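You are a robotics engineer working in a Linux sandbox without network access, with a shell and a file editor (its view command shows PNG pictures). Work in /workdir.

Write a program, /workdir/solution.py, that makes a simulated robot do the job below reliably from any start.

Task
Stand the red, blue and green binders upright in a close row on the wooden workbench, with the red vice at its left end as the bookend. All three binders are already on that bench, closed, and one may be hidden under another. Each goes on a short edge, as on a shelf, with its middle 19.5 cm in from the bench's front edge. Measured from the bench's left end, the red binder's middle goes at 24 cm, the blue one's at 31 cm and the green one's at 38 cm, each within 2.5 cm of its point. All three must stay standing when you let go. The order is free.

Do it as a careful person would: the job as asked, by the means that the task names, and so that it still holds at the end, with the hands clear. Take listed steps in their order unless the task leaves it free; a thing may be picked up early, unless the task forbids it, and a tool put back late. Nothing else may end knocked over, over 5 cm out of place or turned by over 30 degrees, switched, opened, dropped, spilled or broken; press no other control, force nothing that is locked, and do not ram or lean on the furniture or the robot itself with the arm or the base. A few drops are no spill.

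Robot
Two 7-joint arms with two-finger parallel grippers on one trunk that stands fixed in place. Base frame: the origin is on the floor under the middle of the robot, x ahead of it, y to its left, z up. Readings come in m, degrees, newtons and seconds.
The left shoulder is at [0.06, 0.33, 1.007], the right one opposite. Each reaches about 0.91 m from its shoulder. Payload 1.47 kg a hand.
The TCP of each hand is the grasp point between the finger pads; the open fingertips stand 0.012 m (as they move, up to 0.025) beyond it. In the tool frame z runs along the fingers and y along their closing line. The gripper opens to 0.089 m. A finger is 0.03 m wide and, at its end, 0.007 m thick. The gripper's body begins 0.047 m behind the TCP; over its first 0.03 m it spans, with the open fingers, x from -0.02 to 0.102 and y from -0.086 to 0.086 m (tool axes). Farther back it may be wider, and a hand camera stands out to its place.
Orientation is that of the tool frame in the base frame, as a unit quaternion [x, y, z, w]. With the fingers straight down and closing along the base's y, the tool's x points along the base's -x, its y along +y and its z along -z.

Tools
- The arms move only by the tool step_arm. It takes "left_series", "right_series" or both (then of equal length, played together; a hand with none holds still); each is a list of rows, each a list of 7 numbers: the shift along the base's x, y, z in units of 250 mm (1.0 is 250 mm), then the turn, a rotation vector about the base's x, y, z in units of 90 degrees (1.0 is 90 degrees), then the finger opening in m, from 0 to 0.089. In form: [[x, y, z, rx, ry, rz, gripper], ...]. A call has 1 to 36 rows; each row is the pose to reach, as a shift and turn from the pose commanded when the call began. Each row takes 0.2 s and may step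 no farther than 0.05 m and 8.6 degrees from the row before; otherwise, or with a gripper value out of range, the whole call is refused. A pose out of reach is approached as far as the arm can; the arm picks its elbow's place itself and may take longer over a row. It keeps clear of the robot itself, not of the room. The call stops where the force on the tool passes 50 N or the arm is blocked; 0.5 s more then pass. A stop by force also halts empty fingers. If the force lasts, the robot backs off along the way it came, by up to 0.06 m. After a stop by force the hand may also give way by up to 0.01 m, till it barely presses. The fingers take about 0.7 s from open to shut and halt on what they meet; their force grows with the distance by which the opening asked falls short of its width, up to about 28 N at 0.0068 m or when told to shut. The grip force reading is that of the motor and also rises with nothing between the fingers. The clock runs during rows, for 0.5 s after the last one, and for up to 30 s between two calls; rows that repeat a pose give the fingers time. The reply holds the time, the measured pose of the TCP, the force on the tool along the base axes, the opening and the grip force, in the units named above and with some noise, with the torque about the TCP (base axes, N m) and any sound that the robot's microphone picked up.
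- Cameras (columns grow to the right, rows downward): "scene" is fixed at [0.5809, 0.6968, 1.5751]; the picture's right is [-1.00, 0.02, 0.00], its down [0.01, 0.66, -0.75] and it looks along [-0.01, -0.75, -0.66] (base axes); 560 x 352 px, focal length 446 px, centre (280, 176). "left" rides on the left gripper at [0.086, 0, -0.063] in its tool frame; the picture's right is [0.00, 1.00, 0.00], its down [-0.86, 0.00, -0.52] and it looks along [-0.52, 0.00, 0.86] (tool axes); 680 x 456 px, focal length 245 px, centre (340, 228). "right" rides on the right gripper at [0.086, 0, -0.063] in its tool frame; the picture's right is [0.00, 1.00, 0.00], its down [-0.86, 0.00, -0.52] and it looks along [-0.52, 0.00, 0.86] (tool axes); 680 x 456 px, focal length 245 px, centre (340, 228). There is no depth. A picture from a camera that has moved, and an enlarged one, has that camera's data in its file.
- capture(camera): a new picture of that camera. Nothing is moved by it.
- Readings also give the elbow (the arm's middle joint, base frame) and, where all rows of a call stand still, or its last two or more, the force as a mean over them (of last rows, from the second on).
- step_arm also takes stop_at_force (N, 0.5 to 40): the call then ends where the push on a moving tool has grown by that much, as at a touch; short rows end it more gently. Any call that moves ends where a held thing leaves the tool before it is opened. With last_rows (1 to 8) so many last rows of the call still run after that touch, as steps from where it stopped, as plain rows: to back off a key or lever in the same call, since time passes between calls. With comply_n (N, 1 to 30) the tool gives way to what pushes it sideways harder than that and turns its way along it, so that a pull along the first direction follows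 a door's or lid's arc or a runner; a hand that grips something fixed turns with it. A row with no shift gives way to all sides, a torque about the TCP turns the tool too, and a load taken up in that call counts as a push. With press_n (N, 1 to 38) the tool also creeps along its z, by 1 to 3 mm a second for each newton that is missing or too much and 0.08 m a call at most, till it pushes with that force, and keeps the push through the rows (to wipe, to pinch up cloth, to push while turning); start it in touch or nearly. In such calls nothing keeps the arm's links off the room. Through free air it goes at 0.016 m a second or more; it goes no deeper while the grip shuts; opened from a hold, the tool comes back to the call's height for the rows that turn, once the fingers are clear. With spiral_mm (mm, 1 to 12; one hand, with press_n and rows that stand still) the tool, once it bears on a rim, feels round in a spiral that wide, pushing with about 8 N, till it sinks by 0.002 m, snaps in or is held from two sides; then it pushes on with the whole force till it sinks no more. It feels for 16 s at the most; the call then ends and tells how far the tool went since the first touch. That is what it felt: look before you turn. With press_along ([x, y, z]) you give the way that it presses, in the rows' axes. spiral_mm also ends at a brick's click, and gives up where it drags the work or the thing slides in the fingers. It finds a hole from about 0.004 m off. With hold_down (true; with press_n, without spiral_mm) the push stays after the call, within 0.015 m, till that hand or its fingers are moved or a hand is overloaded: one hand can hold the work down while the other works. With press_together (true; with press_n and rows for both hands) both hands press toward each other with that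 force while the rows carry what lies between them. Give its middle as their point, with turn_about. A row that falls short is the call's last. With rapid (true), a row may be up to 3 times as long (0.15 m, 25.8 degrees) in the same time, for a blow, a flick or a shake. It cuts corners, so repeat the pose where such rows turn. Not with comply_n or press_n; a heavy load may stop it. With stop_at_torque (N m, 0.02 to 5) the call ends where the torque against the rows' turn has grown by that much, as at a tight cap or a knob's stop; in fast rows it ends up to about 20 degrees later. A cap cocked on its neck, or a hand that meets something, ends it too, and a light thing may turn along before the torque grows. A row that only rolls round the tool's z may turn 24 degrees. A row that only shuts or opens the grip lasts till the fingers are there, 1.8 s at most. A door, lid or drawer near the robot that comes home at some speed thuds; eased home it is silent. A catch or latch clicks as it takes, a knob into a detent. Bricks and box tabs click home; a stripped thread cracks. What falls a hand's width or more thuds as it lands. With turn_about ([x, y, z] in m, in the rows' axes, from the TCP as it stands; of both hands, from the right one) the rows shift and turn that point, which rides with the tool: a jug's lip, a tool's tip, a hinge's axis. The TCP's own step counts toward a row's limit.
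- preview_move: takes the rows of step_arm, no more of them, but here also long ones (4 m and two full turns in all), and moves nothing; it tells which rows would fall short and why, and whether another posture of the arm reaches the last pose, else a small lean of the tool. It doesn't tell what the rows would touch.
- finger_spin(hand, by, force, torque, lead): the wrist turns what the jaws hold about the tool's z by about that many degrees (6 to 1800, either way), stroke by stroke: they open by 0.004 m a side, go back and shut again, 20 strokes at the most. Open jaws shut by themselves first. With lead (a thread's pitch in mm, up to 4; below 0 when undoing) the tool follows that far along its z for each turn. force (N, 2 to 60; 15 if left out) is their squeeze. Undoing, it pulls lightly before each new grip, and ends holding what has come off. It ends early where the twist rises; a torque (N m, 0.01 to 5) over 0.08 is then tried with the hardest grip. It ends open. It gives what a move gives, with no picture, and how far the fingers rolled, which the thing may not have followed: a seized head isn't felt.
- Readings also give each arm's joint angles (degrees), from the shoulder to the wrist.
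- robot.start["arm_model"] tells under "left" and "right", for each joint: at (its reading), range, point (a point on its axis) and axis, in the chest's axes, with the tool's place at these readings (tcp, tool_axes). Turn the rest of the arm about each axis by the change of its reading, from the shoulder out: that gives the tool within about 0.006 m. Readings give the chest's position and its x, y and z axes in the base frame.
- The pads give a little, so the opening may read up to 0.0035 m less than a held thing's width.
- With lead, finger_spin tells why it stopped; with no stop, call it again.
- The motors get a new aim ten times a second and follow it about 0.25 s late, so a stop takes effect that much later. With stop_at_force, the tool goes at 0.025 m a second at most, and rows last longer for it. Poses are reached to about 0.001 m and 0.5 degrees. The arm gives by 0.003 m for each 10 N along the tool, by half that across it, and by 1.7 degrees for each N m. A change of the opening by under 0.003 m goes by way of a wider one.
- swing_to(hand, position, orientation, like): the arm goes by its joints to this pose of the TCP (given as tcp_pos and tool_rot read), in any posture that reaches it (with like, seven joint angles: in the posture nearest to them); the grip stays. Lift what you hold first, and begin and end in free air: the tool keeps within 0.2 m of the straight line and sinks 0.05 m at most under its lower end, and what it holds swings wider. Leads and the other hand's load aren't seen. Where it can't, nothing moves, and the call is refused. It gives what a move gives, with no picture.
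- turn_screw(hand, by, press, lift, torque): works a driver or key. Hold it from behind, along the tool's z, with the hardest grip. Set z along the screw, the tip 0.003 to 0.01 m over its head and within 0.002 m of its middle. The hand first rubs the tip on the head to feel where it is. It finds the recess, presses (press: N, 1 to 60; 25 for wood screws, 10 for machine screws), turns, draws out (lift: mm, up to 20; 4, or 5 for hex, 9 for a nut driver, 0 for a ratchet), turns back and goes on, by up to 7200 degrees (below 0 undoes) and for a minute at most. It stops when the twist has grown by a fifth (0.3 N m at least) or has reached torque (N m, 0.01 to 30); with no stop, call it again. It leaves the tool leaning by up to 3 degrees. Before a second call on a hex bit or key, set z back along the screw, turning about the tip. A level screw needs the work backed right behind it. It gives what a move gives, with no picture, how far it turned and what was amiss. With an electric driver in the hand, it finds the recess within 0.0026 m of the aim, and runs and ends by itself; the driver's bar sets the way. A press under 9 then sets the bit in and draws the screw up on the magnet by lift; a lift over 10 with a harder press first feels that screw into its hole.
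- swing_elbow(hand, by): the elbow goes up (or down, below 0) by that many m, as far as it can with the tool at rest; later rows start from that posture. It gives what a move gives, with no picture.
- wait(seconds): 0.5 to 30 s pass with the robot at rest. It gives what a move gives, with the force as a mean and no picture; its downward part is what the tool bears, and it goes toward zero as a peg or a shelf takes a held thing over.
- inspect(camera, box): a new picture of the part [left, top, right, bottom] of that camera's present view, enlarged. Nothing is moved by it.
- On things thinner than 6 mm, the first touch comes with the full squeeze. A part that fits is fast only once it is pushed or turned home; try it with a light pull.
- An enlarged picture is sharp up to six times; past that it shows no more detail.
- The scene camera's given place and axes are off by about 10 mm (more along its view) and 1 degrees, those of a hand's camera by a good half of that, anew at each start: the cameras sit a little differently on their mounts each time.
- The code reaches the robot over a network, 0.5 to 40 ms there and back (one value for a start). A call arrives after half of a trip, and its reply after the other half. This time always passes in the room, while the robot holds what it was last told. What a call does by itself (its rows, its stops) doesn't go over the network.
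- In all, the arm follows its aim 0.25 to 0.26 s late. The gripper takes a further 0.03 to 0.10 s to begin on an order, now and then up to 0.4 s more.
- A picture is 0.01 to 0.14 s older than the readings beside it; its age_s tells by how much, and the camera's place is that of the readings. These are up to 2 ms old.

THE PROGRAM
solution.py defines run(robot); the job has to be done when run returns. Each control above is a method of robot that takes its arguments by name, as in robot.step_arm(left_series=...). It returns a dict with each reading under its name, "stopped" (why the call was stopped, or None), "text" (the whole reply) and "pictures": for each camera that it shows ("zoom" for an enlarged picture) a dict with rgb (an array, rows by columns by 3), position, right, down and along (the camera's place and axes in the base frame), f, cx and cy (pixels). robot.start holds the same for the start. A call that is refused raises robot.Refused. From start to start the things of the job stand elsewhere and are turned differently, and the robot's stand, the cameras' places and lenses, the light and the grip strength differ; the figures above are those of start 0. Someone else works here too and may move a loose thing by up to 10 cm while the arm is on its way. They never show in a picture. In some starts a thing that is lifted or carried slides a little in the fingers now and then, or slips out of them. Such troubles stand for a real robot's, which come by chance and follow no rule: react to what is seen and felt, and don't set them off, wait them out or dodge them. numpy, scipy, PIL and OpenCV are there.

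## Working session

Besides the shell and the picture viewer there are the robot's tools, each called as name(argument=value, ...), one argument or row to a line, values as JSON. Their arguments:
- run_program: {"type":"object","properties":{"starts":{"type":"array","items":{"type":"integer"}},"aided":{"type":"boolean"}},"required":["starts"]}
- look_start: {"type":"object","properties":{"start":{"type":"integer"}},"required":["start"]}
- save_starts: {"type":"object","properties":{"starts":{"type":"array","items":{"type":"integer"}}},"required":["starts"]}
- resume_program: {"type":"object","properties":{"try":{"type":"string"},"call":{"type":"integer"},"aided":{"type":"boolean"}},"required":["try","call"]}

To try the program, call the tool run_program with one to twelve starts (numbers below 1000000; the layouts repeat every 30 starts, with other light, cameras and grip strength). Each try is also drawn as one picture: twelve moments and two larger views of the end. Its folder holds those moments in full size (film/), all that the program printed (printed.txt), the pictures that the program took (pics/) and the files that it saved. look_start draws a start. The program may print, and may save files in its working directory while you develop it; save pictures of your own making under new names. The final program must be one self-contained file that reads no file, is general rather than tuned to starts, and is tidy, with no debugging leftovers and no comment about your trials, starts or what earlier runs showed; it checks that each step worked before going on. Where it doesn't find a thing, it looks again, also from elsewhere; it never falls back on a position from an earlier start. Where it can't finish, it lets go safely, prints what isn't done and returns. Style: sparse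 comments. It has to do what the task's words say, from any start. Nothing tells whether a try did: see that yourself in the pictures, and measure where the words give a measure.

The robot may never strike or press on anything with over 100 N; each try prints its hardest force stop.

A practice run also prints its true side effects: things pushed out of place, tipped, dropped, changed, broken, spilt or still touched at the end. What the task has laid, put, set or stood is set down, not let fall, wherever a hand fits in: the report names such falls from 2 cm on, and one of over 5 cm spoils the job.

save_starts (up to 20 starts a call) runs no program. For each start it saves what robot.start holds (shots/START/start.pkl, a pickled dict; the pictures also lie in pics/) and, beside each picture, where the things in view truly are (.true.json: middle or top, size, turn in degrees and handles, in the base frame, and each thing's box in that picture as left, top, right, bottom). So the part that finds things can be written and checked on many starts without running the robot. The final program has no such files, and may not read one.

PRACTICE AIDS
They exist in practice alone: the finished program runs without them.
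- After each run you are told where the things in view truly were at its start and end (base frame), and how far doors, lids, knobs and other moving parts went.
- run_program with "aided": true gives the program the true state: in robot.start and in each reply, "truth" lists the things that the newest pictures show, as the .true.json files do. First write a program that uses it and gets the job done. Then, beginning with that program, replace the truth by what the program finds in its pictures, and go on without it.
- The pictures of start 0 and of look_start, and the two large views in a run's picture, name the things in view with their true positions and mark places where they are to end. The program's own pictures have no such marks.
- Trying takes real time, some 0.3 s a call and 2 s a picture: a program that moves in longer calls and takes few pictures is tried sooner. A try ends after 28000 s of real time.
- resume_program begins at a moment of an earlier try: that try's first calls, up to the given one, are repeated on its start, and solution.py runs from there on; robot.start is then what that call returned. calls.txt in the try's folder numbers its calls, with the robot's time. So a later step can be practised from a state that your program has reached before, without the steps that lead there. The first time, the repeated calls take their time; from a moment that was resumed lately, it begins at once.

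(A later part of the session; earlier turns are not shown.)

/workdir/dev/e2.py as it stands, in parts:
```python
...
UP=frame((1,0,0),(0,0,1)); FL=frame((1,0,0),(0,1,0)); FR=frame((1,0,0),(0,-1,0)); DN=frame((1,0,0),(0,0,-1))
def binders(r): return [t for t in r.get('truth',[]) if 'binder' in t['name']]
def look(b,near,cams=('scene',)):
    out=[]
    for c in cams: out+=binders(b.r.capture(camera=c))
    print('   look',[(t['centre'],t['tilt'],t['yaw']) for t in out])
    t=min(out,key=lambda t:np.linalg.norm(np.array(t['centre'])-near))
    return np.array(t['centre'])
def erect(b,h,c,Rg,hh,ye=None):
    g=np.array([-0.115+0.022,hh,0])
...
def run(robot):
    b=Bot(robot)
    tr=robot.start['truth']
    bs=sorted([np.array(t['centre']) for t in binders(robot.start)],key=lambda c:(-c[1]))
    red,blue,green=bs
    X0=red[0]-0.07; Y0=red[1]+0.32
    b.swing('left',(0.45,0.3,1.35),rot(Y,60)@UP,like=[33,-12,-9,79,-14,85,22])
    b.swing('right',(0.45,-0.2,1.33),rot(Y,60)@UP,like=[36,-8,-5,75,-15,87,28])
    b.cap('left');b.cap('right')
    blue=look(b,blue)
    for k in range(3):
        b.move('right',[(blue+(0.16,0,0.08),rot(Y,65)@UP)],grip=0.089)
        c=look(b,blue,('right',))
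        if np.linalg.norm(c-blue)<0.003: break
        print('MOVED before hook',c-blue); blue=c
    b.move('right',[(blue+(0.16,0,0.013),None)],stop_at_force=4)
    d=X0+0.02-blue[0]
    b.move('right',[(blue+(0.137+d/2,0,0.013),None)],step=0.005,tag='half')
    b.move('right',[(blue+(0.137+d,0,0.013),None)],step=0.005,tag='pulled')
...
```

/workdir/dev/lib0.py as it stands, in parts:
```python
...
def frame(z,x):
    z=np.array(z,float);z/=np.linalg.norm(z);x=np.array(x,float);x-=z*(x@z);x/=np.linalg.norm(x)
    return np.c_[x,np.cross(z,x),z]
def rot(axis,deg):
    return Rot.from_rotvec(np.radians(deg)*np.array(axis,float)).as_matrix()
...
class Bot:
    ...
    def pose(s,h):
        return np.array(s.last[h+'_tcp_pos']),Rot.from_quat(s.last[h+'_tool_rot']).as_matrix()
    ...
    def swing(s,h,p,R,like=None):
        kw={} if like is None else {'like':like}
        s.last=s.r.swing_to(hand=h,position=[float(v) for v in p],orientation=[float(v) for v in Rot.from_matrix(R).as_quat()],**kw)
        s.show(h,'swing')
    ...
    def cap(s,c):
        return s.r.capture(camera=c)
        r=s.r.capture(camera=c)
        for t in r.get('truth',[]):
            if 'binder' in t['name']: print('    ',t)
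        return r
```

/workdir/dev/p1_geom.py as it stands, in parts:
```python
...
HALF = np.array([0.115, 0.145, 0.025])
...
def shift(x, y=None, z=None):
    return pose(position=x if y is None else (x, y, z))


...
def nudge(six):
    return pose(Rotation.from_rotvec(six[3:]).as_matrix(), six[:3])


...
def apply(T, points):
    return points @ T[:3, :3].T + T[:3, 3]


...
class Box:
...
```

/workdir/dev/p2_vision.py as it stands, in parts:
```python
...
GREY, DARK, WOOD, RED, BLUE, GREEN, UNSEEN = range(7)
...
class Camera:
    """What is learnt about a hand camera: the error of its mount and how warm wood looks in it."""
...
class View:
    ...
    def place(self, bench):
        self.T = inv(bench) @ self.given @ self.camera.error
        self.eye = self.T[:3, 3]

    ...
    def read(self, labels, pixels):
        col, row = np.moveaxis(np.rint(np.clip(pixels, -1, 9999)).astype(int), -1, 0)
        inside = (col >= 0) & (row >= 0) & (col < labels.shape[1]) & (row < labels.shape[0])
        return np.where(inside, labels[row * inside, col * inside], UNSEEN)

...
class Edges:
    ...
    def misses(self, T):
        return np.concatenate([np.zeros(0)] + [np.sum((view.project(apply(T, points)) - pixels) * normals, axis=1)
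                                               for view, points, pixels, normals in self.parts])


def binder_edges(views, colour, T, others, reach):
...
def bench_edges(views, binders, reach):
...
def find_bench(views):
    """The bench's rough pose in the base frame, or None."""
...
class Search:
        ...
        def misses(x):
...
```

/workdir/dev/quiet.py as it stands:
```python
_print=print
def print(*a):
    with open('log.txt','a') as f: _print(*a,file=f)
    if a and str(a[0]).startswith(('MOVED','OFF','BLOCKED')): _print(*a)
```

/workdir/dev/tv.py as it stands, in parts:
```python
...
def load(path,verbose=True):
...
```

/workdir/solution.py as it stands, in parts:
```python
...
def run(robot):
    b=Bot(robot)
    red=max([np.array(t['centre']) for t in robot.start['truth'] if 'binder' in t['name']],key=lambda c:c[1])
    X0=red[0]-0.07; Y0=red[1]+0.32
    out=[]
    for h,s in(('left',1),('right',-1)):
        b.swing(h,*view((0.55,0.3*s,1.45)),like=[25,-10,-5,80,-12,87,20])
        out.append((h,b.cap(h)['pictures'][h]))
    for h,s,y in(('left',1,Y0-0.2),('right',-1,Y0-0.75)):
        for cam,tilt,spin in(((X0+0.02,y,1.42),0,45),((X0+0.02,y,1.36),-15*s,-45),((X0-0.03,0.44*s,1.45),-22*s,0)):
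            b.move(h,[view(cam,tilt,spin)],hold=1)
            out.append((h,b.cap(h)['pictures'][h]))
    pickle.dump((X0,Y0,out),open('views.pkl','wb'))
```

```bash
cd /workdir && cat > dev/bias2.py <<'E'
import pickle,sys,glob
exec(open('/workdir/dev/p1_geom.py').read()+open('/workdir/dev/p2_vision.py').read())
np.set_printoptions(precision=4,suppress=True,linewidth=200)
def project(self, points):
    local = (points - self.eye) @ self.T[:3, :3]
    u=local[..., :2] / np.maximum(local[..., 2:], 1e-3)
    return self.centre + self.f*(1+self.camera.df) * u*(1+self.camera.k*np.minimum((u**2).sum(-1,keepdims=True),3))
View.project=project
for f in sorted(glob.glob('/workdir/runs/008_*/views.pkl')):
    X0,Y0,v=pickle.load(open(f,'rb'))
    cams={h:Camera(p['rgb']) for h,p in v[:2]}
    for c in cams.values(): c.df=c.k=0
    views=[View(cams[h],p) for h,p in v]
    bench=shift(X0,Y0,0.9)
    B={'red':shift(0.07,-0.32,0.025),'blue':shift(0.06,-0.605,0.075)}
    x=np.zeros(12+6+1+4+1)
    for reach in (14,9,5,3,3):
        for w in views: w.place(bench)
        boxes={c:Box(T) for c,T in B.items()}
        rim=bench_edges(views,list(boxes.values()),reach)
        out={c:binder_edges(views,c,T,[b for k,b in boxes.items() if k!=c],reach) for c,T in B.items()}
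        def mis(x):
            for cam,six,l in zip(cams.values(),x[:12].reshape(2,6),x[19:23].reshape(2,2)): cam.error=nudge(six); cam.df,cam.k=l
            for w in views: w.place(bench)
            r=[rim.misses(np.eye(4))-x[23]]
            ins=x[12:18].reshape(3,2)
            for c,e in out.items():
                for view,pts,pix,nrm in e.parts:
                    p=pts.copy()
                    for a in range(3):
                        p[:,a]+=np.where(np.isclose(pts[:,a],-HALF[a]),ins[a,0],0)-np.where(np.isclose(pts[:,a],HALF[a]),ins[a,1],0)
                    r.append(np.sum((view.project(apply(B[c],p))-pix)*nrm,axis=1)-x[18])
            return np.concatenate(r+[10*x[:12],100*x[12:18],[0.1*x[18],0.1*x[23]],x[19:23]])
        x=least_squares(mis,x,loss='cauchy',f_scale=min(reach/4,0.4) if reach==3 else reach/4,x_scale=0.01).x
        r=mis(x)
    print(f[-20:],'f',v[0][1]['f'],v[1][1]['f'],'L',x[:3]*1000,'R',x[6:9]*1000,'\n    inset x-,x+,y-,y+,z-,z+',(x[12:18]*1000).round(1),'px',x[[18,23]].round(2),'lens',x[19:23],'mad',np.median(np.abs(r)).round(2))
E
python3 dev/bias2.py
```

```text
008_start0/views.pkl f 245.1 245.1 L [-0.9472  0.2719 -7.1525] R [-0.4804  3.757  -7.0403] 
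    inset x-,x+,y-,y+,z-,z+ [ 0.5 -0.9 -2.5 -0.5 -4.2  2.2] px [0.53 0.1 ] lens [ 0.0043 -0.0006  0.0093  0.0028] mad 0.11
08_start19/views.pkl f 245.1 245.1 L [ 2.7816  2.6685 -9.1639] R [ -1.9177  -0.685  -16.7632] 
    inset x-,x+,y-,y+,z-,z+ [ 0.4  0.2 -3.   0.4 -0.6  1.7] px [ 0.26 -0.06] lens [-0.0049 -0.0015 -0.0012  0.0008] mad 0.09
008_start2/views.pkl f 245.1 245.1 L [-4.1764 -0.5107 -8.0835] R [-0.888   1.1908 -7.1999] 
    inset x-,x+,y-,y+,z-,z+ [-0.4 -0.1 -3.1 -0.5  1.2  1.4] px [ 0.42 -0.26] lens [-0.0003 -0.0014  0.001   0.0038] mad 0.11
08_start22/views.pkl f 245.1 245.1 L [-3.7    -0.4336 -3.5232] R [-2.5629 -1.6229  2.0747] 
    inset x-,x+,y-,y+,z-,z+ [ 1.3  0.2 -0.6 -1.  45.6  2.7] px [ 0.26 -0.02] lens [ 0.0023 -0.0009 -0.0029 -0.    ] mad 0.1
008_start3/views.pkl f 245.1 245.1 L [ 3.0123 -4.7814 -4.8297] R [ -0.4884   2.9419 -14.743 ] 
    inset x-,x+,y-,y+,z-,z+ [ 0.2 -1.  -3.8 -0.4 -4.3  1.9] px [0.46 0.09] lens [-0.0081 -0.0026  0.0096  0.0014] mad 0.12
008_start5/views.pkl f 245.1 245.1 L [-0.7401 -5.9256 -8.0639] R [ 0.3158  1.603  -9.6796] 
    inset x-,x+,y-,y+,z-,z+ [-0.  -0.7 -4.3  0.   1.   1.7] px [0.72 0.12] lens [ 0.002  -0.0009 -0.0004 -0.0002] mad 0.13
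```

```bash
cd /workdir && python3 - <<'E'
e2=open('dev/e2.py').read()
e2=e2.replace('''def look(b,near,cams=('scene',)):
    out=[]
    for c in cams: out+=binders(b.r.capture(camera=c))
    print('   look',[(t['centre'],t['tilt'],t['yaw']) for t in out])
    t=min(out,key=lambda t:np.linalg.norm(np.array(t['centre'])-near))
    return np.array(t['centre'])
''','''def look(b,near,cams=('scene',)):
    return np.array(near)
def view(cam):
    R=rot(Y,58.8)@UP
    return np.array(cam)-R@np.array([0.086,0,-0.063]),R
''')
a=e2.index("    tr=robot.start['truth']"); c=e2.index("    blue=look(b,blue)\n    for k")
e2=e2[:a]+'''    vs=[]
    for h,s in(('left',1),('right',-1)):
        b.swing(h,*view((0.55,0.3*s,1.45)),like=[25,-10,-5,80,-12,87,20])
        p=b.cap(h)['pictures'][h]; vs.append(View(Camera(p['rgb']),p))
    T=find_bench(vs)
    X0=min((0.48,0.53,0.58),key=lambda v:abs(v-T[0,3])); Y0=min((0.4,0.45,0.5),key=lambda v:abs(v-T[1,3]))
    red=np.array([X0+0.07,Y0-0.32,0.925]); green=np.array([X0+0.07,Y0-0.615,0.925]); blue=np.array([X0+0.06,Y0-0.605,0.975])
'''+e2[c:]
e2=e2.replace("    blue=look(b,blue)\n    red=look","    blue[0]+=d\n    red=look")
src=''.join(open('dev/'+f).read() for f in('p1_geom.py','p2_vision.py','quiet.py','lib0.py'))+e2
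open('solution.py','w').write(src)
E
python3 -c "import solution"
```

```text
(no output)
```

run_program(
  starts=[41,52,63,74,85,96,107,118],
)

```text
start 41: the program crashed; ended at 55 s after 22 calls; force stops 0; side effects: none; picture: runs/009_start41/film.png
truly, at the start (base frame, m): report binder middle [0.6, 0.08, 0.925], turned 26.0 degrees; report binder middle [0.59, -0.205, 0.975], turned 50.0 degrees; report binder middle [0.6, -0.215, 0.925], turned 20.0 degrees; vice screw bar middle [0.45, 0.31, 0.946], turned to -0.0 degrees (shut 0.0, open 200.0); vice jaw middle [0.524, 0.31, 0.97], slid to -0.0 (shut 0.0, open 0.08)
truly, at the end (base frame, m): report binder middle [0.722, 0.161, 1.045], turned 90.0 degrees; fitting bench top top [0.855, -0.35, 0.9], turned -90.0 degrees; report binder middle [0.552, -0.205, 0.975], turned -9.0 degrees; report binder middle [0.6, -0.215, 0.925], turned -2.0 degrees; vice jaw middle [0.524, 0.31, 0.97], slid to -0.0 (shut 0.0, open 0.08); vice screw bar middle [0.45, 0.31, 0.946], turned to -0.0 degrees (shut 0.0, open 200.0)
truly, parts that move: vice screw bar turns from 0 (shut) to 200 (open) degrees: -0 at the start, -0 to -0 on the way, -0 at the end; vice jaw slides from 0 (shut) to 80 (open) mm: -0 at the start, -0 to -0 on the way, -0 at the end
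Traceback (most recent call last):
  File "solution.py", line 581, in run
    b.swing('left',(blue[0]-0.17,blue[1]+0.07,1.15),Rg,like=[79,22,-7,119,-120,66,59])
    ~~~~~~~^^^^^^^^^^^^^^^^^^^^^^^^^^^^^^^^^^^^^^^^^^^^^^^^^^^^^^^^^^^^^^^^^^^^^^^^^^^
  File "solution.py", line 494, in swing
    s.last=s.r.swing_to(hand=h,position=[float(v) for v in p],orientation=[float(v) for v in Rot.from_matrix(R).as_quat()],**kw)
           ~~~~~~~~~~~~^^^^^^^^^^^^^^^^^^^^^^^^^^^^^^^^^^^^^^^^^^^^^^^^^^^^^^^^^^^^^^^^^^^^^^^^^^^^^^^^^^^^^^^^^^^^^^^^^^^^^^^^^
Refused: it found no way there; nothing moved

start 52: the program ran to its end; ended at 114 s after 43 calls; force stops 0; side effects: none; picture: runs/009_start52/film.png
truly, at the start (base frame, m): report binder middle [0.55, 0.08, 0.925], turned 26.0 degrees; fitting bench top top [0.805, -0.35, 0.9], turned -90.0 degrees; report binder middle [0.54, -0.205, 0.975], turned 50.0 degrees; report binder middle [0.55, -0.215, 0.925], turned 20.0 degrees; vice jaw middle [0.474, 0.31, 0.97], slid to -0.0 (shut 0.0, open 0.08); vice screw bar middle [0.4, 0.31, 0.946], turned to -0.0 degrees (shut 0.0, open 200.0)
truly, at the end (base frame, m): report binder middle [0.674, 0.161, 1.045], turned 90.0 degrees; fitting bench top top [0.805, -0.35, 0.9], turned -90.0 degrees; report binder middle [0.675, 0.091, 1.045], turned 89.0 degrees; report binder middle [0.677, 0.02, 1.045], turned 90.0 degrees; vice jaw middle [0.474, 0.31, 0.97], slid to -0.0 (shut 0.0, open 0.08); vice screw bar middle [0.4, 0.31, 0.946], turned to -0.0 degrees (shut 0.0, open 200.0)
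truly, parts that move: vice jaw slides from 0 (shut) to 80 (open) mm: -0 at the start, -0 to -0 on the way, -0 at the end; vice screw bar turns from 0 (shut) to 200 (open) degrees: -0 at the start, -0 to -0 on the way, -0 at the end

start 63: the program ran to its end; ended at 30 s after 12 calls; force stops 0; side effects: none; picture: runs/009_start63/film.png
truly, at the start (base frame, m): report binder middle [0.6, 0.13, 0.925], turned 26.0 degrees; fitting bench top top [0.855, -0.3, 0.9], turned -90.0 degrees; report binder middle [0.59, -0.155, 0.975], turned 50.0 degrees; report binder middle [0.6, -0.165, 0.925], turned 20.0 degrees; vice screw bar middle [0.45, 0.36, 0.946], turned to -0.0 degrees (shut 0.0, open 200.0); vice jaw middle [0.524, 0.36, 0.97], slid to -0.0 (shut 0.0, open 0.08)
truly, at the end (base frame, m): report binder middle [0.614, 0.129, 0.925], turned 33.0 degrees; fitting bench top top [0.855, -0.3, 0.9], turned -90.0 degrees; report binder middle [0.59, -0.155, 0.975], turned 52.0 degrees; report binder middle [0.6, -0.165, 0.925], turned 20.0 degrees; vice jaw middle [0.524, 0.36, 0.97], slid to -0.0 (shut 0.0, open 0.08); vice screw bar middle [0.45, 0.36, 0.946], turned to -0.0 degrees (shut 0.0, open 200.0); left fitting bench drawer middle [0.728, 0.029, 0.778], slid to 0.0 (shut 0.0, open 0.415)
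truly, parts that move: vice screw bar turns from 0 (shut) to 200 (open) degrees: -0 at the start, -0 to -0 on the way, -0 at the end; vice jaw slides from 0 (shut) to 80 (open) mm: -0 at the start, -0 to -0 on the way, -0 at the end; left fitting bench drawer slides from 0 (shut) to 415 (open) mm: 0 at the start, 0 to 0 on the way, 0 at the end
BLOCKED

start 74: the program ran to its end; ended at 117 s after 43 calls; force stops 0; side effects: none; picture: runs/009_start74/film.png
truly, at the start (base frame, m): report binder middle [0.6, 0.13, 0.925], turned 26.0 degrees; fitting bench top top [0.855, -0.3, 0.9], turned -90.0 degrees; report binder middle [0.59, -0.155, 0.975], turned 50.0 degrees; report binder middle [0.6, -0.165, 0.925], turned 20.0 degrees; vice screw bar middle [0.45, 0.36, 0.946], turned to -0.0 degrees (shut 0.0, open 200.0); vice jaw middle [0.524, 0.36, 0.97], slid to -0.0 (shut 0.0, open 0.08)
truly, at the end (base frame, m): report binder middle [0.726, 0.212, 1.045], turned 90.0 degrees; fitting bench top top [0.855, -0.3, 0.9], turned -90.0 degrees; report binder middle [0.729, 0.139, 1.045], turned 90.0 degrees; report binder middle [0.723, 0.07, 1.045], turned 90.0 degrees; vice jaw middle [0.524, 0.36, 0.97], slid to -0.0 (shut 0.0, open 0.08); vice screw bar middle [0.45, 0.36, 0.946], turned to -0.0 degrees (shut 0.0, open 200.0)
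truly, parts that move: vice screw bar turns from 0 (shut) to 200 (open) degrees: -0 at the start, -0 to -0 on the way, -0 at the end; vice jaw slides from 0 (shut) to 80 (open) mm: -0 at the start, -0 to -0 on the way, -0 at the end

start 85: the program ran to its end; ended at 116 s after 43 calls; force stops 0; side effects: none; picture: runs/009_start85/film.png
truly, at the start (base frame, m): report binder middle [0.55, 0.13, 0.925], turned 26.0 degrees; fitting bench top top [0.805, -0.3, 0.9], turned -90.0 degrees; report binder middle [0.54, -0.155, 0.975], turned 50.0 degrees; report binder middle [0.55, -0.165, 0.925], turned 20.0 degrees; vice jaw middle [0.474, 0.36, 0.97], slid to -0.0 (shut 0.0, open 0.08); vice screw bar middle [0.4, 0.36, 0.946], turned to -0.0 degrees (shut 0.0, open 200.0)
truly, at the end (base frame, m): report binder middle [0.676, 0.211, 1.045], turned 90.0 degrees; fitting bench top top [0.805, -0.3, 0.9], turned -90.0 degrees; report binder middle [0.677, 0.142, 1.045], turned 91.0 degrees; report binder middle [0.676, 0.068, 1.045], turned 90.0 degrees; vice jaw middle [0.474, 0.36, 0.97], slid to -0.0 (shut 0.0, open 0.08); vice screw bar middle [0.4, 0.36, 0.946], turned to -0.0 degrees (shut 0.0, open 200.0)
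truly, parts that move: vice jaw slides from 0 (shut) to 80 (open) mm: -0 at the start, -0 to -0 on the way, -0 at the end; vice screw bar turns from 0 (shut) to 200 (open) degrees: -0 at the start, -0 to -0 on the way, -0 at the end

start 96: the program ran to its end; ended at 115 s after 43 calls; force stops 0; side effects: none; picture: runs/009_start96/film.png
truly, at the start (base frame, m): report binder middle [0.6, 0.13, 0.925], turned 26.0 degrees; fitting bench top top [0.855, -0.3, 0.9], turned -90.0 degrees; report binder middle [0.59, -0.155, 0.975], turned 50.0 degrees; report binder middle [0.6, -0.165, 0.925], turned 20.0 degrees; vice screw bar middle [0.45, 0.36, 0.946], turned to -0.0 degrees (shut 0.0, open 200.0); vice jaw middle [0.525, 0.36, 0.97], slid to -0.0 (shut 0.0, open 0.08)
truly, at the end (base frame, m): report binder middle [0.725, 0.21, 1.045], turned 89.0 degrees; fitting bench top top [0.855, -0.3, 0.9], turned -90.0 degrees; report binder middle [0.728, 0.139, 1.045], turned 89.0 degrees; report binder middle [0.724, 0.071, 1.045], turned 90.0 degrees; vice jaw middle [0.525, 0.36, 0.97], slid to -0.0 (shut 0.0, open 0.08); vice screw bar middle [0.45, 0.36, 0.946], turned to -0.0 degrees (shut 0.0, open 200.0)
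truly, parts that move: vice screw bar turns from 0 (shut) to 200 (open) degrees: -0 at the start, -0 to -0 on the way, -0 at the end; vice jaw slides from 0 (shut) to 80 (open) mm: -0 at the start, -0 to -0 on the way, -0 at the end

start 107: the program ran to its end; ended at 24 s after 12 calls; force stops 0; side effects: none; picture: runs/009_start107/film.png
truly, at the start (base frame, m): report binder middle [0.6, 0.18, 0.925], turned 26.0 degrees; fitting bench top top [0.855, -0.25, 0.9], turned -90.0 degrees; report binder middle [0.59, -0.105, 0.975], turned 50.0 degrees; report binder middle [0.6, -0.115, 0.925], turned 20.0 degrees; vice screw bar middle [0.45, 0.41, 0.946], turned to -0.0 degrees (shut 0.0, open 200.0); vice jaw middle [0.524, 0.41, 0.97], slid to -0.0 (shut 0.0, open 0.08)
truly, at the end (base frame, m): report binder middle [0.613, 0.178, 0.925], turned 23.0 degrees; fitting bench top top [0.855, -0.25, 0.9], turned -90.0 degrees; report binder middle [0.555, -0.093, 0.975], turned 33.0 degrees; report binder middle [0.6, -0.115, 0.925], turned 11.0 degrees; vice jaw middle [0.524, 0.41, 0.97], slid to -0.0 (shut 0.0, open 0.08); vice screw bar middle [0.45, 0.41, 0.946], turned to -0.0 degrees (shut 0.0, open 200.0); left fitting bench drawer middle [0.728, 0.079, 0.778], slid to 0.0 (shut 0.0, open 0.415)
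truly, parts that move: vice screw bar turns from 0 (shut) to 200 (open) degrees: -0 at the start, -0 to -0 on the way, -0 at the end; vice jaw slides from 0 (shut) to 80 (open) mm: -0 at the start, -0 to -0 on the way, -0 at the end; left fitting bench drawer slides from 0 (shut) to 415 (open) mm: 0 at the start, 0 to 0 on the way, 0 at the end
BLOCKED

start 118: the program ran to its end; ended at 113 s after 43 calls; force stops 0; side effects: none; picture: runs/009_start118/film.png
truly, at the start (base frame, m): report binder middle [0.55, 0.13, 0.925], turned 26.0 degrees; fitting bench top top [0.805, -0.3, 0.9], turned -90.0 degrees; report binder middle [0.54, -0.155, 0.975], turned 50.0 degrees; report binder middle [0.55, -0.165, 0.925], turned 20.0 degrees; vice screw bar middle [0.4, 0.36, 0.946], turned to -0.0 degrees (shut 0.0, open 200.0); vice jaw middle [0.475, 0.36, 0.97], slid to -0.0 (shut 0.0, open 0.08)
truly, at the end (base frame, m): report binder middle [0.675, 0.215, 1.045], turned 90.0 degrees; fitting bench top top [0.805, -0.3, 0.9], turned -90.0 degrees; report binder middle [0.68, 0.142, 1.045], turned 90.0 degrees; report binder middle [0.672, 0.071, 1.045], turned 90.0 degrees; vice jaw middle [0.475, 0.36, 0.97], slid to -0.0 (shut 0.0, open 0.08); vice screw bar middle [0.4, 0.36, 0.946], turned to -0.0 degrees (shut 0.0, open 200.0)
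truly, parts that move: vice screw bar turns from 0 (shut) to 200 (open) degrees: -0 at the start, -0 to -0 on the way, -0 at the end; vice jaw slides from 0 (shut) to 80 (open) mm: -0 at the start, -0 to -0 on the way, -0 at the end
```

```bash
cd /workdir && for s in 63 107; do cut -c1-260 runs/009_start$s/log.txt | head -14; echo; done; cut -c1-200 runs/009_start41/log.txt | tail -3
```

```text
swing left t 3.6 p [0.5095 0.2997 1.3514] z [ 0.5145 -0.0044 -0.8575] x [ 0.8575 -0.0009  0.5145] F [0.7, -0.5, 0.1] M [-0.02, 0.04, 0.0] w 0.0887 0.0 q [22.2, -13.5, -12.5, 77.1, -7.5, 85.5, 7.8] None []
swing right t 7.4 p [ 0.5092 -0.2999  1.3507] z [ 0.5145  0.0019 -0.8575] x [ 0.8575 -0.0005  0.5145] F [-0.7, -0.8, -0.6] M [0.03, 0.02, 0.0] w 0.0887 0.0 q [23.5, -13.8, -13.3, 77.3, -8.1, 85.3, 8.1] None []
 right t 12.3 p [ 0.7987 -0.1549  1.0563] z [ 0.4237 -0.0015 -0.9058] x [0.9058 0.0024 0.4237] F [-0.1, -0.1, -0.8] M [-0.02, 0.01, -0.02] w 0.0887 0.0 q [19.5, 45.5, -9.7, 45.6, 0.9, 64.9, 13.9] None []
 right t 15.6 p [ 0.8006 -0.155   0.9894] z [ 0.4255 -0.0015 -0.905 ] x [0.905  0.0024 0.4255] F [0.1, 0.0, -0.2] M [-0.02, 0.03, 0.0] w 0.0887 0.1 q [20.4, 43.5, -9.7, 60.1, 0.4, 52.5, 14.6] None []
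half right t 18.0 p [ 0.7581 -0.1555  0.9868] z [ 0.4237 -0.0015 -0.9058] x [0.9058 0.0024 0.4237] F [0.4, -0.3, -0.2] M [-0.02, 0.0, -0.01] w 0.0887 0.1 q [23.4, 32.7, -10.6, 78.1, -1.4, 45.4, 16.4] None []
pulled right t 19.5 p [ 0.7355 -0.1553  0.9878] z [ 0.4255 -0.0015 -0.905 ] x [0.905  0.0024 0.4255] F [0.3, -1.2, -0.8] M [0.01, 0.01, 0.02] w 0.0887 0.1 q [24.8, 27.8, -11.0, 85.5, -2.6, 42.8, 17.6] None []
 right t 23.6 p [ 0.4211 -0.0998  1.2486] z [ 0.4273 -0.0015 -0.9041] x [0.9041 0.0024 0.4273] F [1.4, -0.1, 0.0] M [0.03, -0.03, -0.04] w 0.0887 0.1 q [36.9, -19.3, 3.4, 97.4, -15.1, 82.4, 39.7] None []
swing right t 26.1 p [0.4497 0.1301 1.1195] z [ 1.    -0.004  0.002] x [0.004 1.    0.002] F [-0.3, 0.0, -0.4] M [0.0, -0.01, -0.02] w 0.0887 0.0 q [34.3, 10.8, 38.9, 115.4, -105.2, 79.7, 34.3] None []
pre right t 28.1 p [0.4987 0.1274 0.9263] z [1.    0.002 0.   ] x [-0.002  1.     0.002] F [-0.1, 0.6, 0.6] M [0.03, 0.03, -0.04] w 0.0893 0.2 q [37.0, 36.5, 32.5, 114.6, -121.7, 90.0, 52.3] None []
in right t 29.9 p [0.5183 0.13   0.9248] z [ 1.     0.002 -0.004] x [-0.002  1.    -0.002] F [-1.1, 0.1, 1.0] M [0.0, 0.07, -0.03] w 0.0893 0.2 q [36.2, 37.7, 31.3, 112.0, -123.1, 87.6, 51.3] stopped in row 2 (right hand): the force on the tool changed by as m
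BLOCKED

swing left t 3.7 p [0.5089 0.2998 1.3513] z [ 0.5166  0.0019 -0.8562] x [ 0.8562 -0.0005  0.5166] F [-0.9, -0.2, -0.3] M [0.01, -0.01, -0.03] w 0.0885 0.1 q [20.3, -13.7, -10.9, 77.4, -7.3, 85.2, 7.6] None []
swing right t 7.3 p [ 0.5087 -0.3002  1.3513] z [ 0.5199 -0.0035 -0.8542] x [ 0.8542 -0.0052  0.5199] F [0.6, 0.3, 0.8] M [0.01, 0.03, 0.01] w 0.0888 0.0 q [17.5, -13.8, -8.8, 77.7, -6.6, 84.8, 7.4] None []
 right t 12.4 p [ 0.7989 -0.1063  1.0508] z [ 0.4198  0.0028 -0.9076] x [0.9076 0.0035 0.4198] F [0.3, -0.1, -0.6] M [0.02, -0.02, 0.02] w 0.0888 0.2 q [20.6, 59.1, -7.1, 21.6, -1.3, 75.7, 18.0] None []
 right t 15.5 p [ 0.8013 -0.105   0.9915] z [ 0.4237  0.0028 -0.9058] x [0.9058 0.0035 0.4237] F [-0.2, -0.1, 0.3] M [0.02, 0.0, -0.01] w 0.0888 0.1 q [18.7, 78.1, -6.8, -4.1, -1.0, 82.1, 18.4] None []
half right t 16.2 p [ 0.8004 -0.104   0.9917] z [ 0.4237  0.0028 -0.9058] x [0.9058 0.0035 0.4237] F [-1.2, -0.5, 0.2] M [0.0, 0.01, 0.02] w 0.0888 0.0 q [18.8, 78.4, -6.8, -4.6, -1.0, 82.4, 18.5] None ['right hand out of reach, approached as far as the arm ca
pulled right t 16.9 p [ 0.7988 -0.1036  0.9919] z [ 0.4127  0.0028 -0.9109] x [0.9109 0.0035 0.4127] F [0.0, 0.2, 0.2] M [0.01, -0.03, 0.04] w 0.0888 0.1 q [18.9, 77.5, -6.7, -3.4, -1.0, 82.7, 18.5] None ['right hand out of reach, approached as far as the arm 
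 right t 17.6 p [ 0.7988 -0.1036  0.9919] z [ 0.4127  0.0028 -0.9109] x [0.9109 0.0035 0.4127] F [0.9, -0.6, 0.1] M [0.0, -0.03, 0.03] w 0.0888 0.0 q [18.9, 77.5, -6.7, -3.4, -1.0, 82.7, 18.5] None ['right hand out of reach, approached as far as the arm can: r
swing right t 20.5 p [0.4499 0.1798 1.1207] z [1. 0. 0.] x [0. 1. 0.] F [0.1, 0.1, -0.3] M [-0.02, 0.01, -0.01] w 0.0888 0.1 q [59.9, 17.2, 14.3, 104.5, -102.2, 78.2, 31.8] None []
pre right t 22.5 p [0.4965 0.1792 0.9244] z [ 1.    -0.002  0.   ] x [ 0.002  1.    -0.002] F [-0.1, 0.2, 0.8] M [0.04, 0.03, 0.0] w 0.0888 0.0 q [59.3, 39.3, 10.4, 102.4, -111.7, 80.9, 51.6] None []
in right t 24.4 p [0.5181 0.1808 0.925 ] z [ 1.     0.    -0.004] x [0. 1. 0.] F [-0.7, 1.0, 0.9] M [0.0, 0.01, 0.01] w 0.0894 0.0 q [57.9, 40.6, 9.5, 99.7, -112.9, 78.6, 50.9] stopped in row 2 (right hand): the force on the tool changed by as much as was aske
BLOCKED

out right t 48.2 p [0.5601 0.1609 1.0436] z [ 1.      0.0085 -0.0028] x [0.0028 0.0028 1.    ] F [-0.1, 0.0, 0.5] M [-0.01, -0.03, 0.05] w 0.0576 0.1 q [59.9, 27.7, -0.4, 99.8, -109.8, 65.8, 131.7] No
 right t 53.5 p [ 0.4213 -0.349   1.3502] z [ 0.5041 -0.003  -0.8637] x [ 0.8637 -0.0033  0.5041] F [0.5, -0.7, -0.2] M [0.0, 0.0, -0.01] w 0.0889 0.2 q [72.3, -40.4, -28.6, 85.8, -40.5, 102.4, 27.3] 
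 left t 55.4 p [0.3994 0.1491 1.3507] z [ 0.5215  0.0019 -0.8532] x [ 0.8532 -0.0005  0.5215] F [0.0, -0.7, -0.2] M [0.02, -0.03, 0.0] w 0.0886 0.1 q [27.1, -21.5, 8.3, 83.2, -14.7, 91.8, 31.6] None [
```

View /workdir/runs/009_start107/film.png

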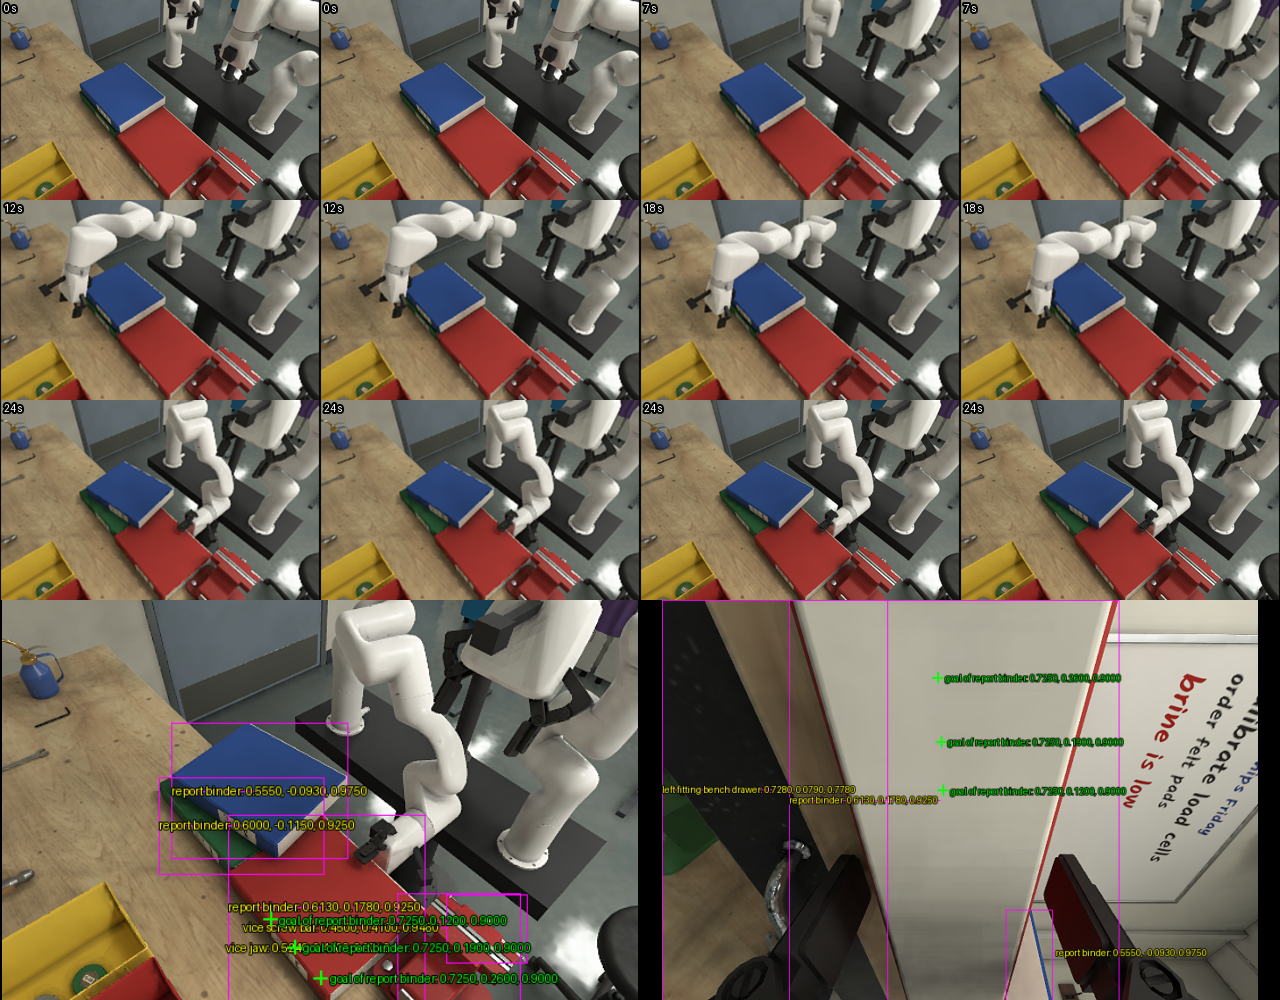

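```bash
cd /workdir && cat > dev/util.py <<'E'
import pickle,sys,time,glob,json,re
from PIL import Image
import numpy as np
np.set_printoptions(precision=4,suppress=True,linewidth=200)
def pic(png):
    d=json.load(open(png[:-4]+'.json')); d['rgb']=np.asarray(Image.open(png).convert('RGB')); return d
PAL=np.array([[150,150,150],[0,0,0],[220,180,110],[255,0,0],[0,0,255],[0,220,0],[255,255,255]],np.uint8)
def desc(T):
    return None if T is None else f"{T[:3,3].round(4)} zyx {Rotation.from_matrix(T[:3,:3]).as_euler('ZYX',degrees=True).round(1)}"
E
cat > dev/t1.py <<'E'
exec(open('/workdir/dev/p1_geom.py').read()+open('/workdir/dev/p2_vision.py').read()+open('/workdir/dev/util.py').read())
rows=[]
for s in (63,107,41):
    fs=[f for f in sorted(glob.glob(f'/workdir/runs/009_start{s}/pics/*.png')) if '000_' not in f][:2]
    ps=[pic(f) for f in fs]
    vs=[View(Camera(p['rgb']),p) for p in ps]
    print(s,[v.camera.wood for v in vs],desc(find_bench(vs)))
    rows.append(np.hstack([cv2.resize(a,None,fx=.5,fy=.5,interpolation=cv2.INTER_AREA) for p,v in zip(ps,vs) for a in (p['rgb'],PAL[v.labels])]))
Image.fromarray(np.vstack(rows)).save('/workdir/pics/t1.png')
E
python3 dev/t1.py
```

```text
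63 [np.float64(0.22870344932347186), np.float64(0.20003992735758547)] [0.5712 0.4553 0.9   ] zyx [-2.  0.  0.]
107 [np.float64(0.26498385165096133), np.float64(0.2943557934480582)] [0.5732 0.5103 0.9   ] zyx [-2.  0.  0.]
41 [np.float64(0.30053228225563033), np.float64(0.299607091507713)] [0.53  0.405 0.9  ] zyx [0. 0. 0.]
```

View /workdir/pics/t1.png

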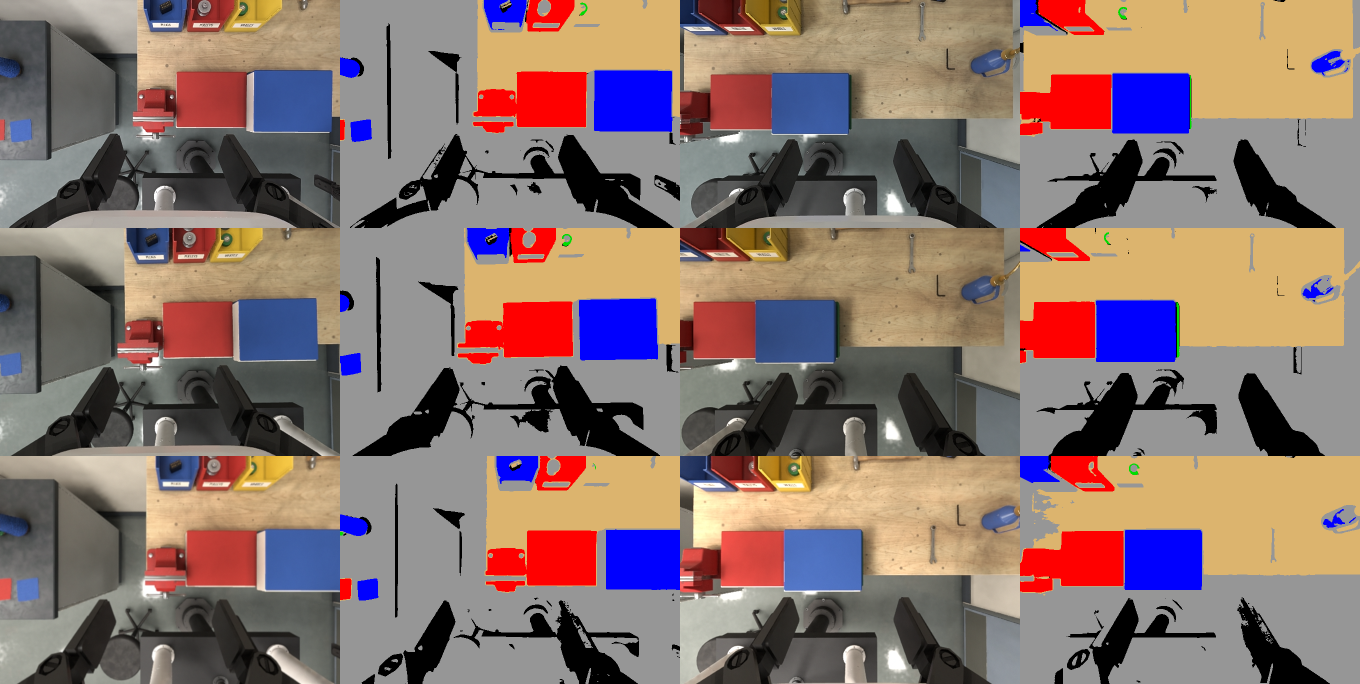

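```bash
cd /workdir && cat > dev/t2.py <<'E'
exec(open('/workdir/dev/tv.py').read().split("if __name__")[0])
G=np.stack(np.meshgrid(np.arange(-0.14,0.2,0.005),np.arange(0.03,-0.22,-0.005),np.arange(0.005,0.2,0.005),indexing='ij'),-1)
ok=np.ones(G.shape[:3],bool); red=np.zeros(G.shape[:3]); n=np.zeros(G.shape[:3])
for s in (0,22,2):
    views,cams,bench,B=load(f'/workdir/runs/008_start{s}/views.pkl',False)
    for v in views:
        v.place(bench)
        m=cv2.morphologyEx(np.uint8(v.labels==RED),cv2.MORPH_CLOSE,np.ones((11,11),np.uint8))
        L=np.where(m>0,RED,v.labels)
        l=v.read(L,v.project(G)); red+=l==RED; n+=(l!=UNSEEN)&(l!=DARK)&(l!=BLUE)
ok=(red>=0.92*n)&(n>8)
for k in range(0,G.shape[2],2):
    p=G[:,:,k][ok[:,:,k]]
    if len(p): print(round(p[0,2],3),len(p),'u',p[:,0].min().round(3),p[:,0].max().round(3),'y',p[:,1].min().round(3),p[:,1].max().round(3))
E
python3 dev/t2.py
cat dev/lib0.py > solution.py; cat >> solution.py <<'E'
import time
X,Y,Z=np.eye(3)
UP=frame((1,0,0),(0,0,1))
def run(robot):
    b=Bot(robot); b.show=lambda *a:None
    b.swing('left',(0.45,0.42,1.35),rot(Y,55)@UP,like=[25,-10,-5,80,-12,87,20])
    b.swing('right',(0.45,-0.42,1.35),rot(Y,55)@UP,like=[25,-10,-5,80,-12,87,20])
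    p0,R0=b.pose('right')
    def rows(way): return [[*((np.array(a)-p0)/0.25),*(Rot.from_matrix(R@R0.T).as_rotvec()/(np.pi/2)),0.089] for a,R in way]
    for way in ([((0.45,0.1,1.28),rot(Y,30)@rot(X,-45)@UP),((0.45,0.1,1.0),rot(X,-90)@UP),((0.5,0.1,1.05),UP)],
        [((0.45,0.1,1.28),rot(Y,30)@rot(X,45)@UP),((0.45,0.1,1.0),rot(X,90)@UP),((0.5,0.1,1.05),rot(X,170)@UP)],
        [((0.6,-0.1,1.2),rot(Y,65)@UP),((0.9,-0.1,1.0),rot(Y,65)@UP),((0.6,-0.1,1.2),rot(Y,65)@UP)]):
        t=time.time()
        r=robot.preview_move(right_series=[[float(v) for v in w] for w in rows(way)])
        print(r, round(time.time()-t,2))
E
```

```text
  bench err [0.0013 0.0026] -0.11 73 2.1
  bench err [0.0021 0.003 ] -0.23 106 3.2
  bench err [0.0013 0.0008] -0.23 113 3.0
0.005 1139 u -0.06 0.195 y -0.215 -0.01
0.015 1162 u -0.06 0.19 y -0.215 -0.01
0.025 1169 u -0.06 0.19 y -0.215 -0.01
0.035 1156 u -0.065 0.185 y -0.215 -0.015
0.045 1141 u -0.065 0.18 y -0.215 -0.015
0.055 1071 u -0.065 0.18 y -0.215 -0.02
0.065 961 u -0.06 0.175 y -0.215 -0.02
0.075 849 u -0.06 0.105 y -0.215 -0.02
0.085 777 u -0.06 0.1 y -0.215 -0.02
0.095 731 u -0.055 0.095 y -0.215 -0.02
0.105 672 u -0.05 0.095 y -0.215 -0.025
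0.115 588 u -0.05 0.09 y -0.215 -0.025
0.125 545 u -0.045 0.09 y -0.215 -0.025
0.135 420 u -0.045 0.085 y -0.215 -0.045
0.145 327 u -0.04 0.085 y -0.215 -0.065
0.155 231 u -0.035 0.08 y -0.215 -0.085
0.165 147 u -0.03 0.035 y -0.215 -0.105
0.175 126 u -0.03 0.075 y -0.215 -0.075
0.185 90 u -0.03 0.065 y -0.215 -0.085
0.195 55 u -0.025 0.065 y -0.215 -0.11
```

run_program(
  starts=[0],
  aided=true,
)

```text
start 0: the program ran to its end; ended at 7 s after 5 calls; force stops 0; side effects: none; picture: runs/010_start0/film.png
truly, at the start (base frame, m): report binder middle [0.65, 0.18, 0.925], turned 26.0 degrees; fitting bench top top [0.905, -0.25, 0.9], turned -90.0 degrees; report binder middle [0.64, -0.105, 0.975], turned 50.0 degrees; report binder middle [0.65, -0.115, 0.925], turned 20.0 degrees; vice screw bar middle [0.5, 0.41, 0.946], turned to -0.0 degrees (shut 0.0, open 200.0); vice jaw middle [0.574, 0.41, 0.97], slid to -0.0 (shut 0.0, open 0.08)
truly, at the end (base frame, m): report binder middle [0.65, 0.18, 0.925], turned 26.0 degrees; fitting bench top top [0.905, -0.25, 0.9], turned -90.0 degrees; report binder middle [0.64, -0.105, 0.975], turned 50.0 degrees; report binder middle [0.65, -0.115, 0.925], turned 20.0 degrees; vice jaw middle [0.574, 0.41, 0.97], slid to -0.0 (shut 0.0, open 0.08); vice screw bar middle [0.5, 0.41, 0.946], turned to -0.0 degrees (shut 0.0, open 200.0)
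truly, parts that move: vice screw bar turns from 0 (shut) to 200 (open) degrees: -0 at the start, -0 to -0 on the way, -0 at the end; vice jaw slides from 0 (shut) to 80 (open) mm: -0 at the start, -0 to -0 on the way, -0 at the end
ped': None, 'text': 'right hand would fall short: row 2, 3 (row 2: joint 1, 7 at its end (1 is at the shoulder); short by 0.039 m and 7.0 degrees; another posture of the arm reaches the last pose)', 'right hand would fall short': 'row 2, 3 (row 2: joint 1, 7 at its end (1 is at the shoulder); short by 0.039 m and 7.0 degrees; another posture of the arm reaches the last pose)', 'truth': [{'name': 'report binder', 'centre': [0.65, 0.18, 0.925], 'size': [0.05, 0.23, 0.29], 'yaw': 26.0, 'tilt': 90, 'foot_top_z': [0.9, 0.95]}, {'name': 'fitting bench top', 'top': [0.905, -0.25, 0.9], 'size': [1.488, 0.638], 'yaw': -90.0}, {'name': 'report binder', 'centre': [0.64, -0.105, 0.975], 'size': [0.05, 0.23, 0.29], 'yaw': 50.0, 'tilt': 90, 'foot_top_z': [0.95, 1.0]}, {'name': 'report binder', 'centre': [0.65, -0.115, 0.925], 'size': [0.05, 0.23, 0.29], 'yaw': 20.0, 'tilt': 90, 'foot_top_z': [0.9, 0.95]}, {'name': 'vice jaw', 'centre': [0.574, 0.41, 0.97], 'moves': 'slides', 'axis': [-1.0, 0.0, 0.0], 'now': -0.0, 'shut_open': [0.0, 0.08]}, {'name': 'vice screw bar', 'centre': [0.5, 0.41, 0.946], 'handles': [[0.498, 0.41, 0.946]], 'moves': 'turns', 'axis': [-1.0, 0.0, 0.0], 'pivot': [0.516, 0.41, 0.946], 'now': -0.0, 'shut_open': [0.0, 200.0]}], 'pictures': {}} 0.8
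{'stopped': None, 'text': 'right hand would fall short: row 2, 3 (row 2: the arm is stretched; short by 0.136 m and 0.0 degrees; another posture of the arm reaches the last pose)', 'right hand would fall short': 'row 2, 3 (row 2: the arm is stretched; short by 0.136 m and 0.0 degrees; another posture of the arm reaches the last pose)', 'truth': [{'name': 'report binder', 'centre': [0.65, 0.18, 0.925], 'size': [0.05, 0.23, 0.29], 'yaw': 26.0, 'tilt': 90, 'foot_top_z': [0.9, 0.95]}, {'name': 'fitting bench top', 'top': [0.905, -0.25, 0.9], 'size': [1.488, 0.638], 'yaw': -90.0}, {'name': 'report binder', 'centre': [0.64, -0.105, 0.975], 'size': [0.05, 0.23, 0.29], 'yaw': 50.0, 'tilt': 90, 'foot_top_z': [0.95, 1.0]}, {'name': 'report binder', 'centre': [0.65, -0.115, 0.925], 'size': [0.05, 0.23, 0.29], 'yaw': 20.0, 'tilt': 90, 'foot_top_z': [0.9, 0.95]}, {'name': 'vice jaw', 'centre': [0.574, 0.41, 0.97], 'moves': 'slides', 'axis': [-1.0, 0.0, 0.0], 'now': -0.0, 'shut_open': [0.0, 0.08]}, {'name': 'vice screw bar', 'centre': [0.5, 0.41, 0.946], 'handles': [[0.498, 0.41, 0.946]], 'moves': 'turns', 'axis': [-1.0, 0.0, 0.0], 'pivot': [0.516, 0.41, 0.946], 'now': -0.0, 'shut_open': [0.0, 200.0]}], 'pictures': {}} 0.7
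```

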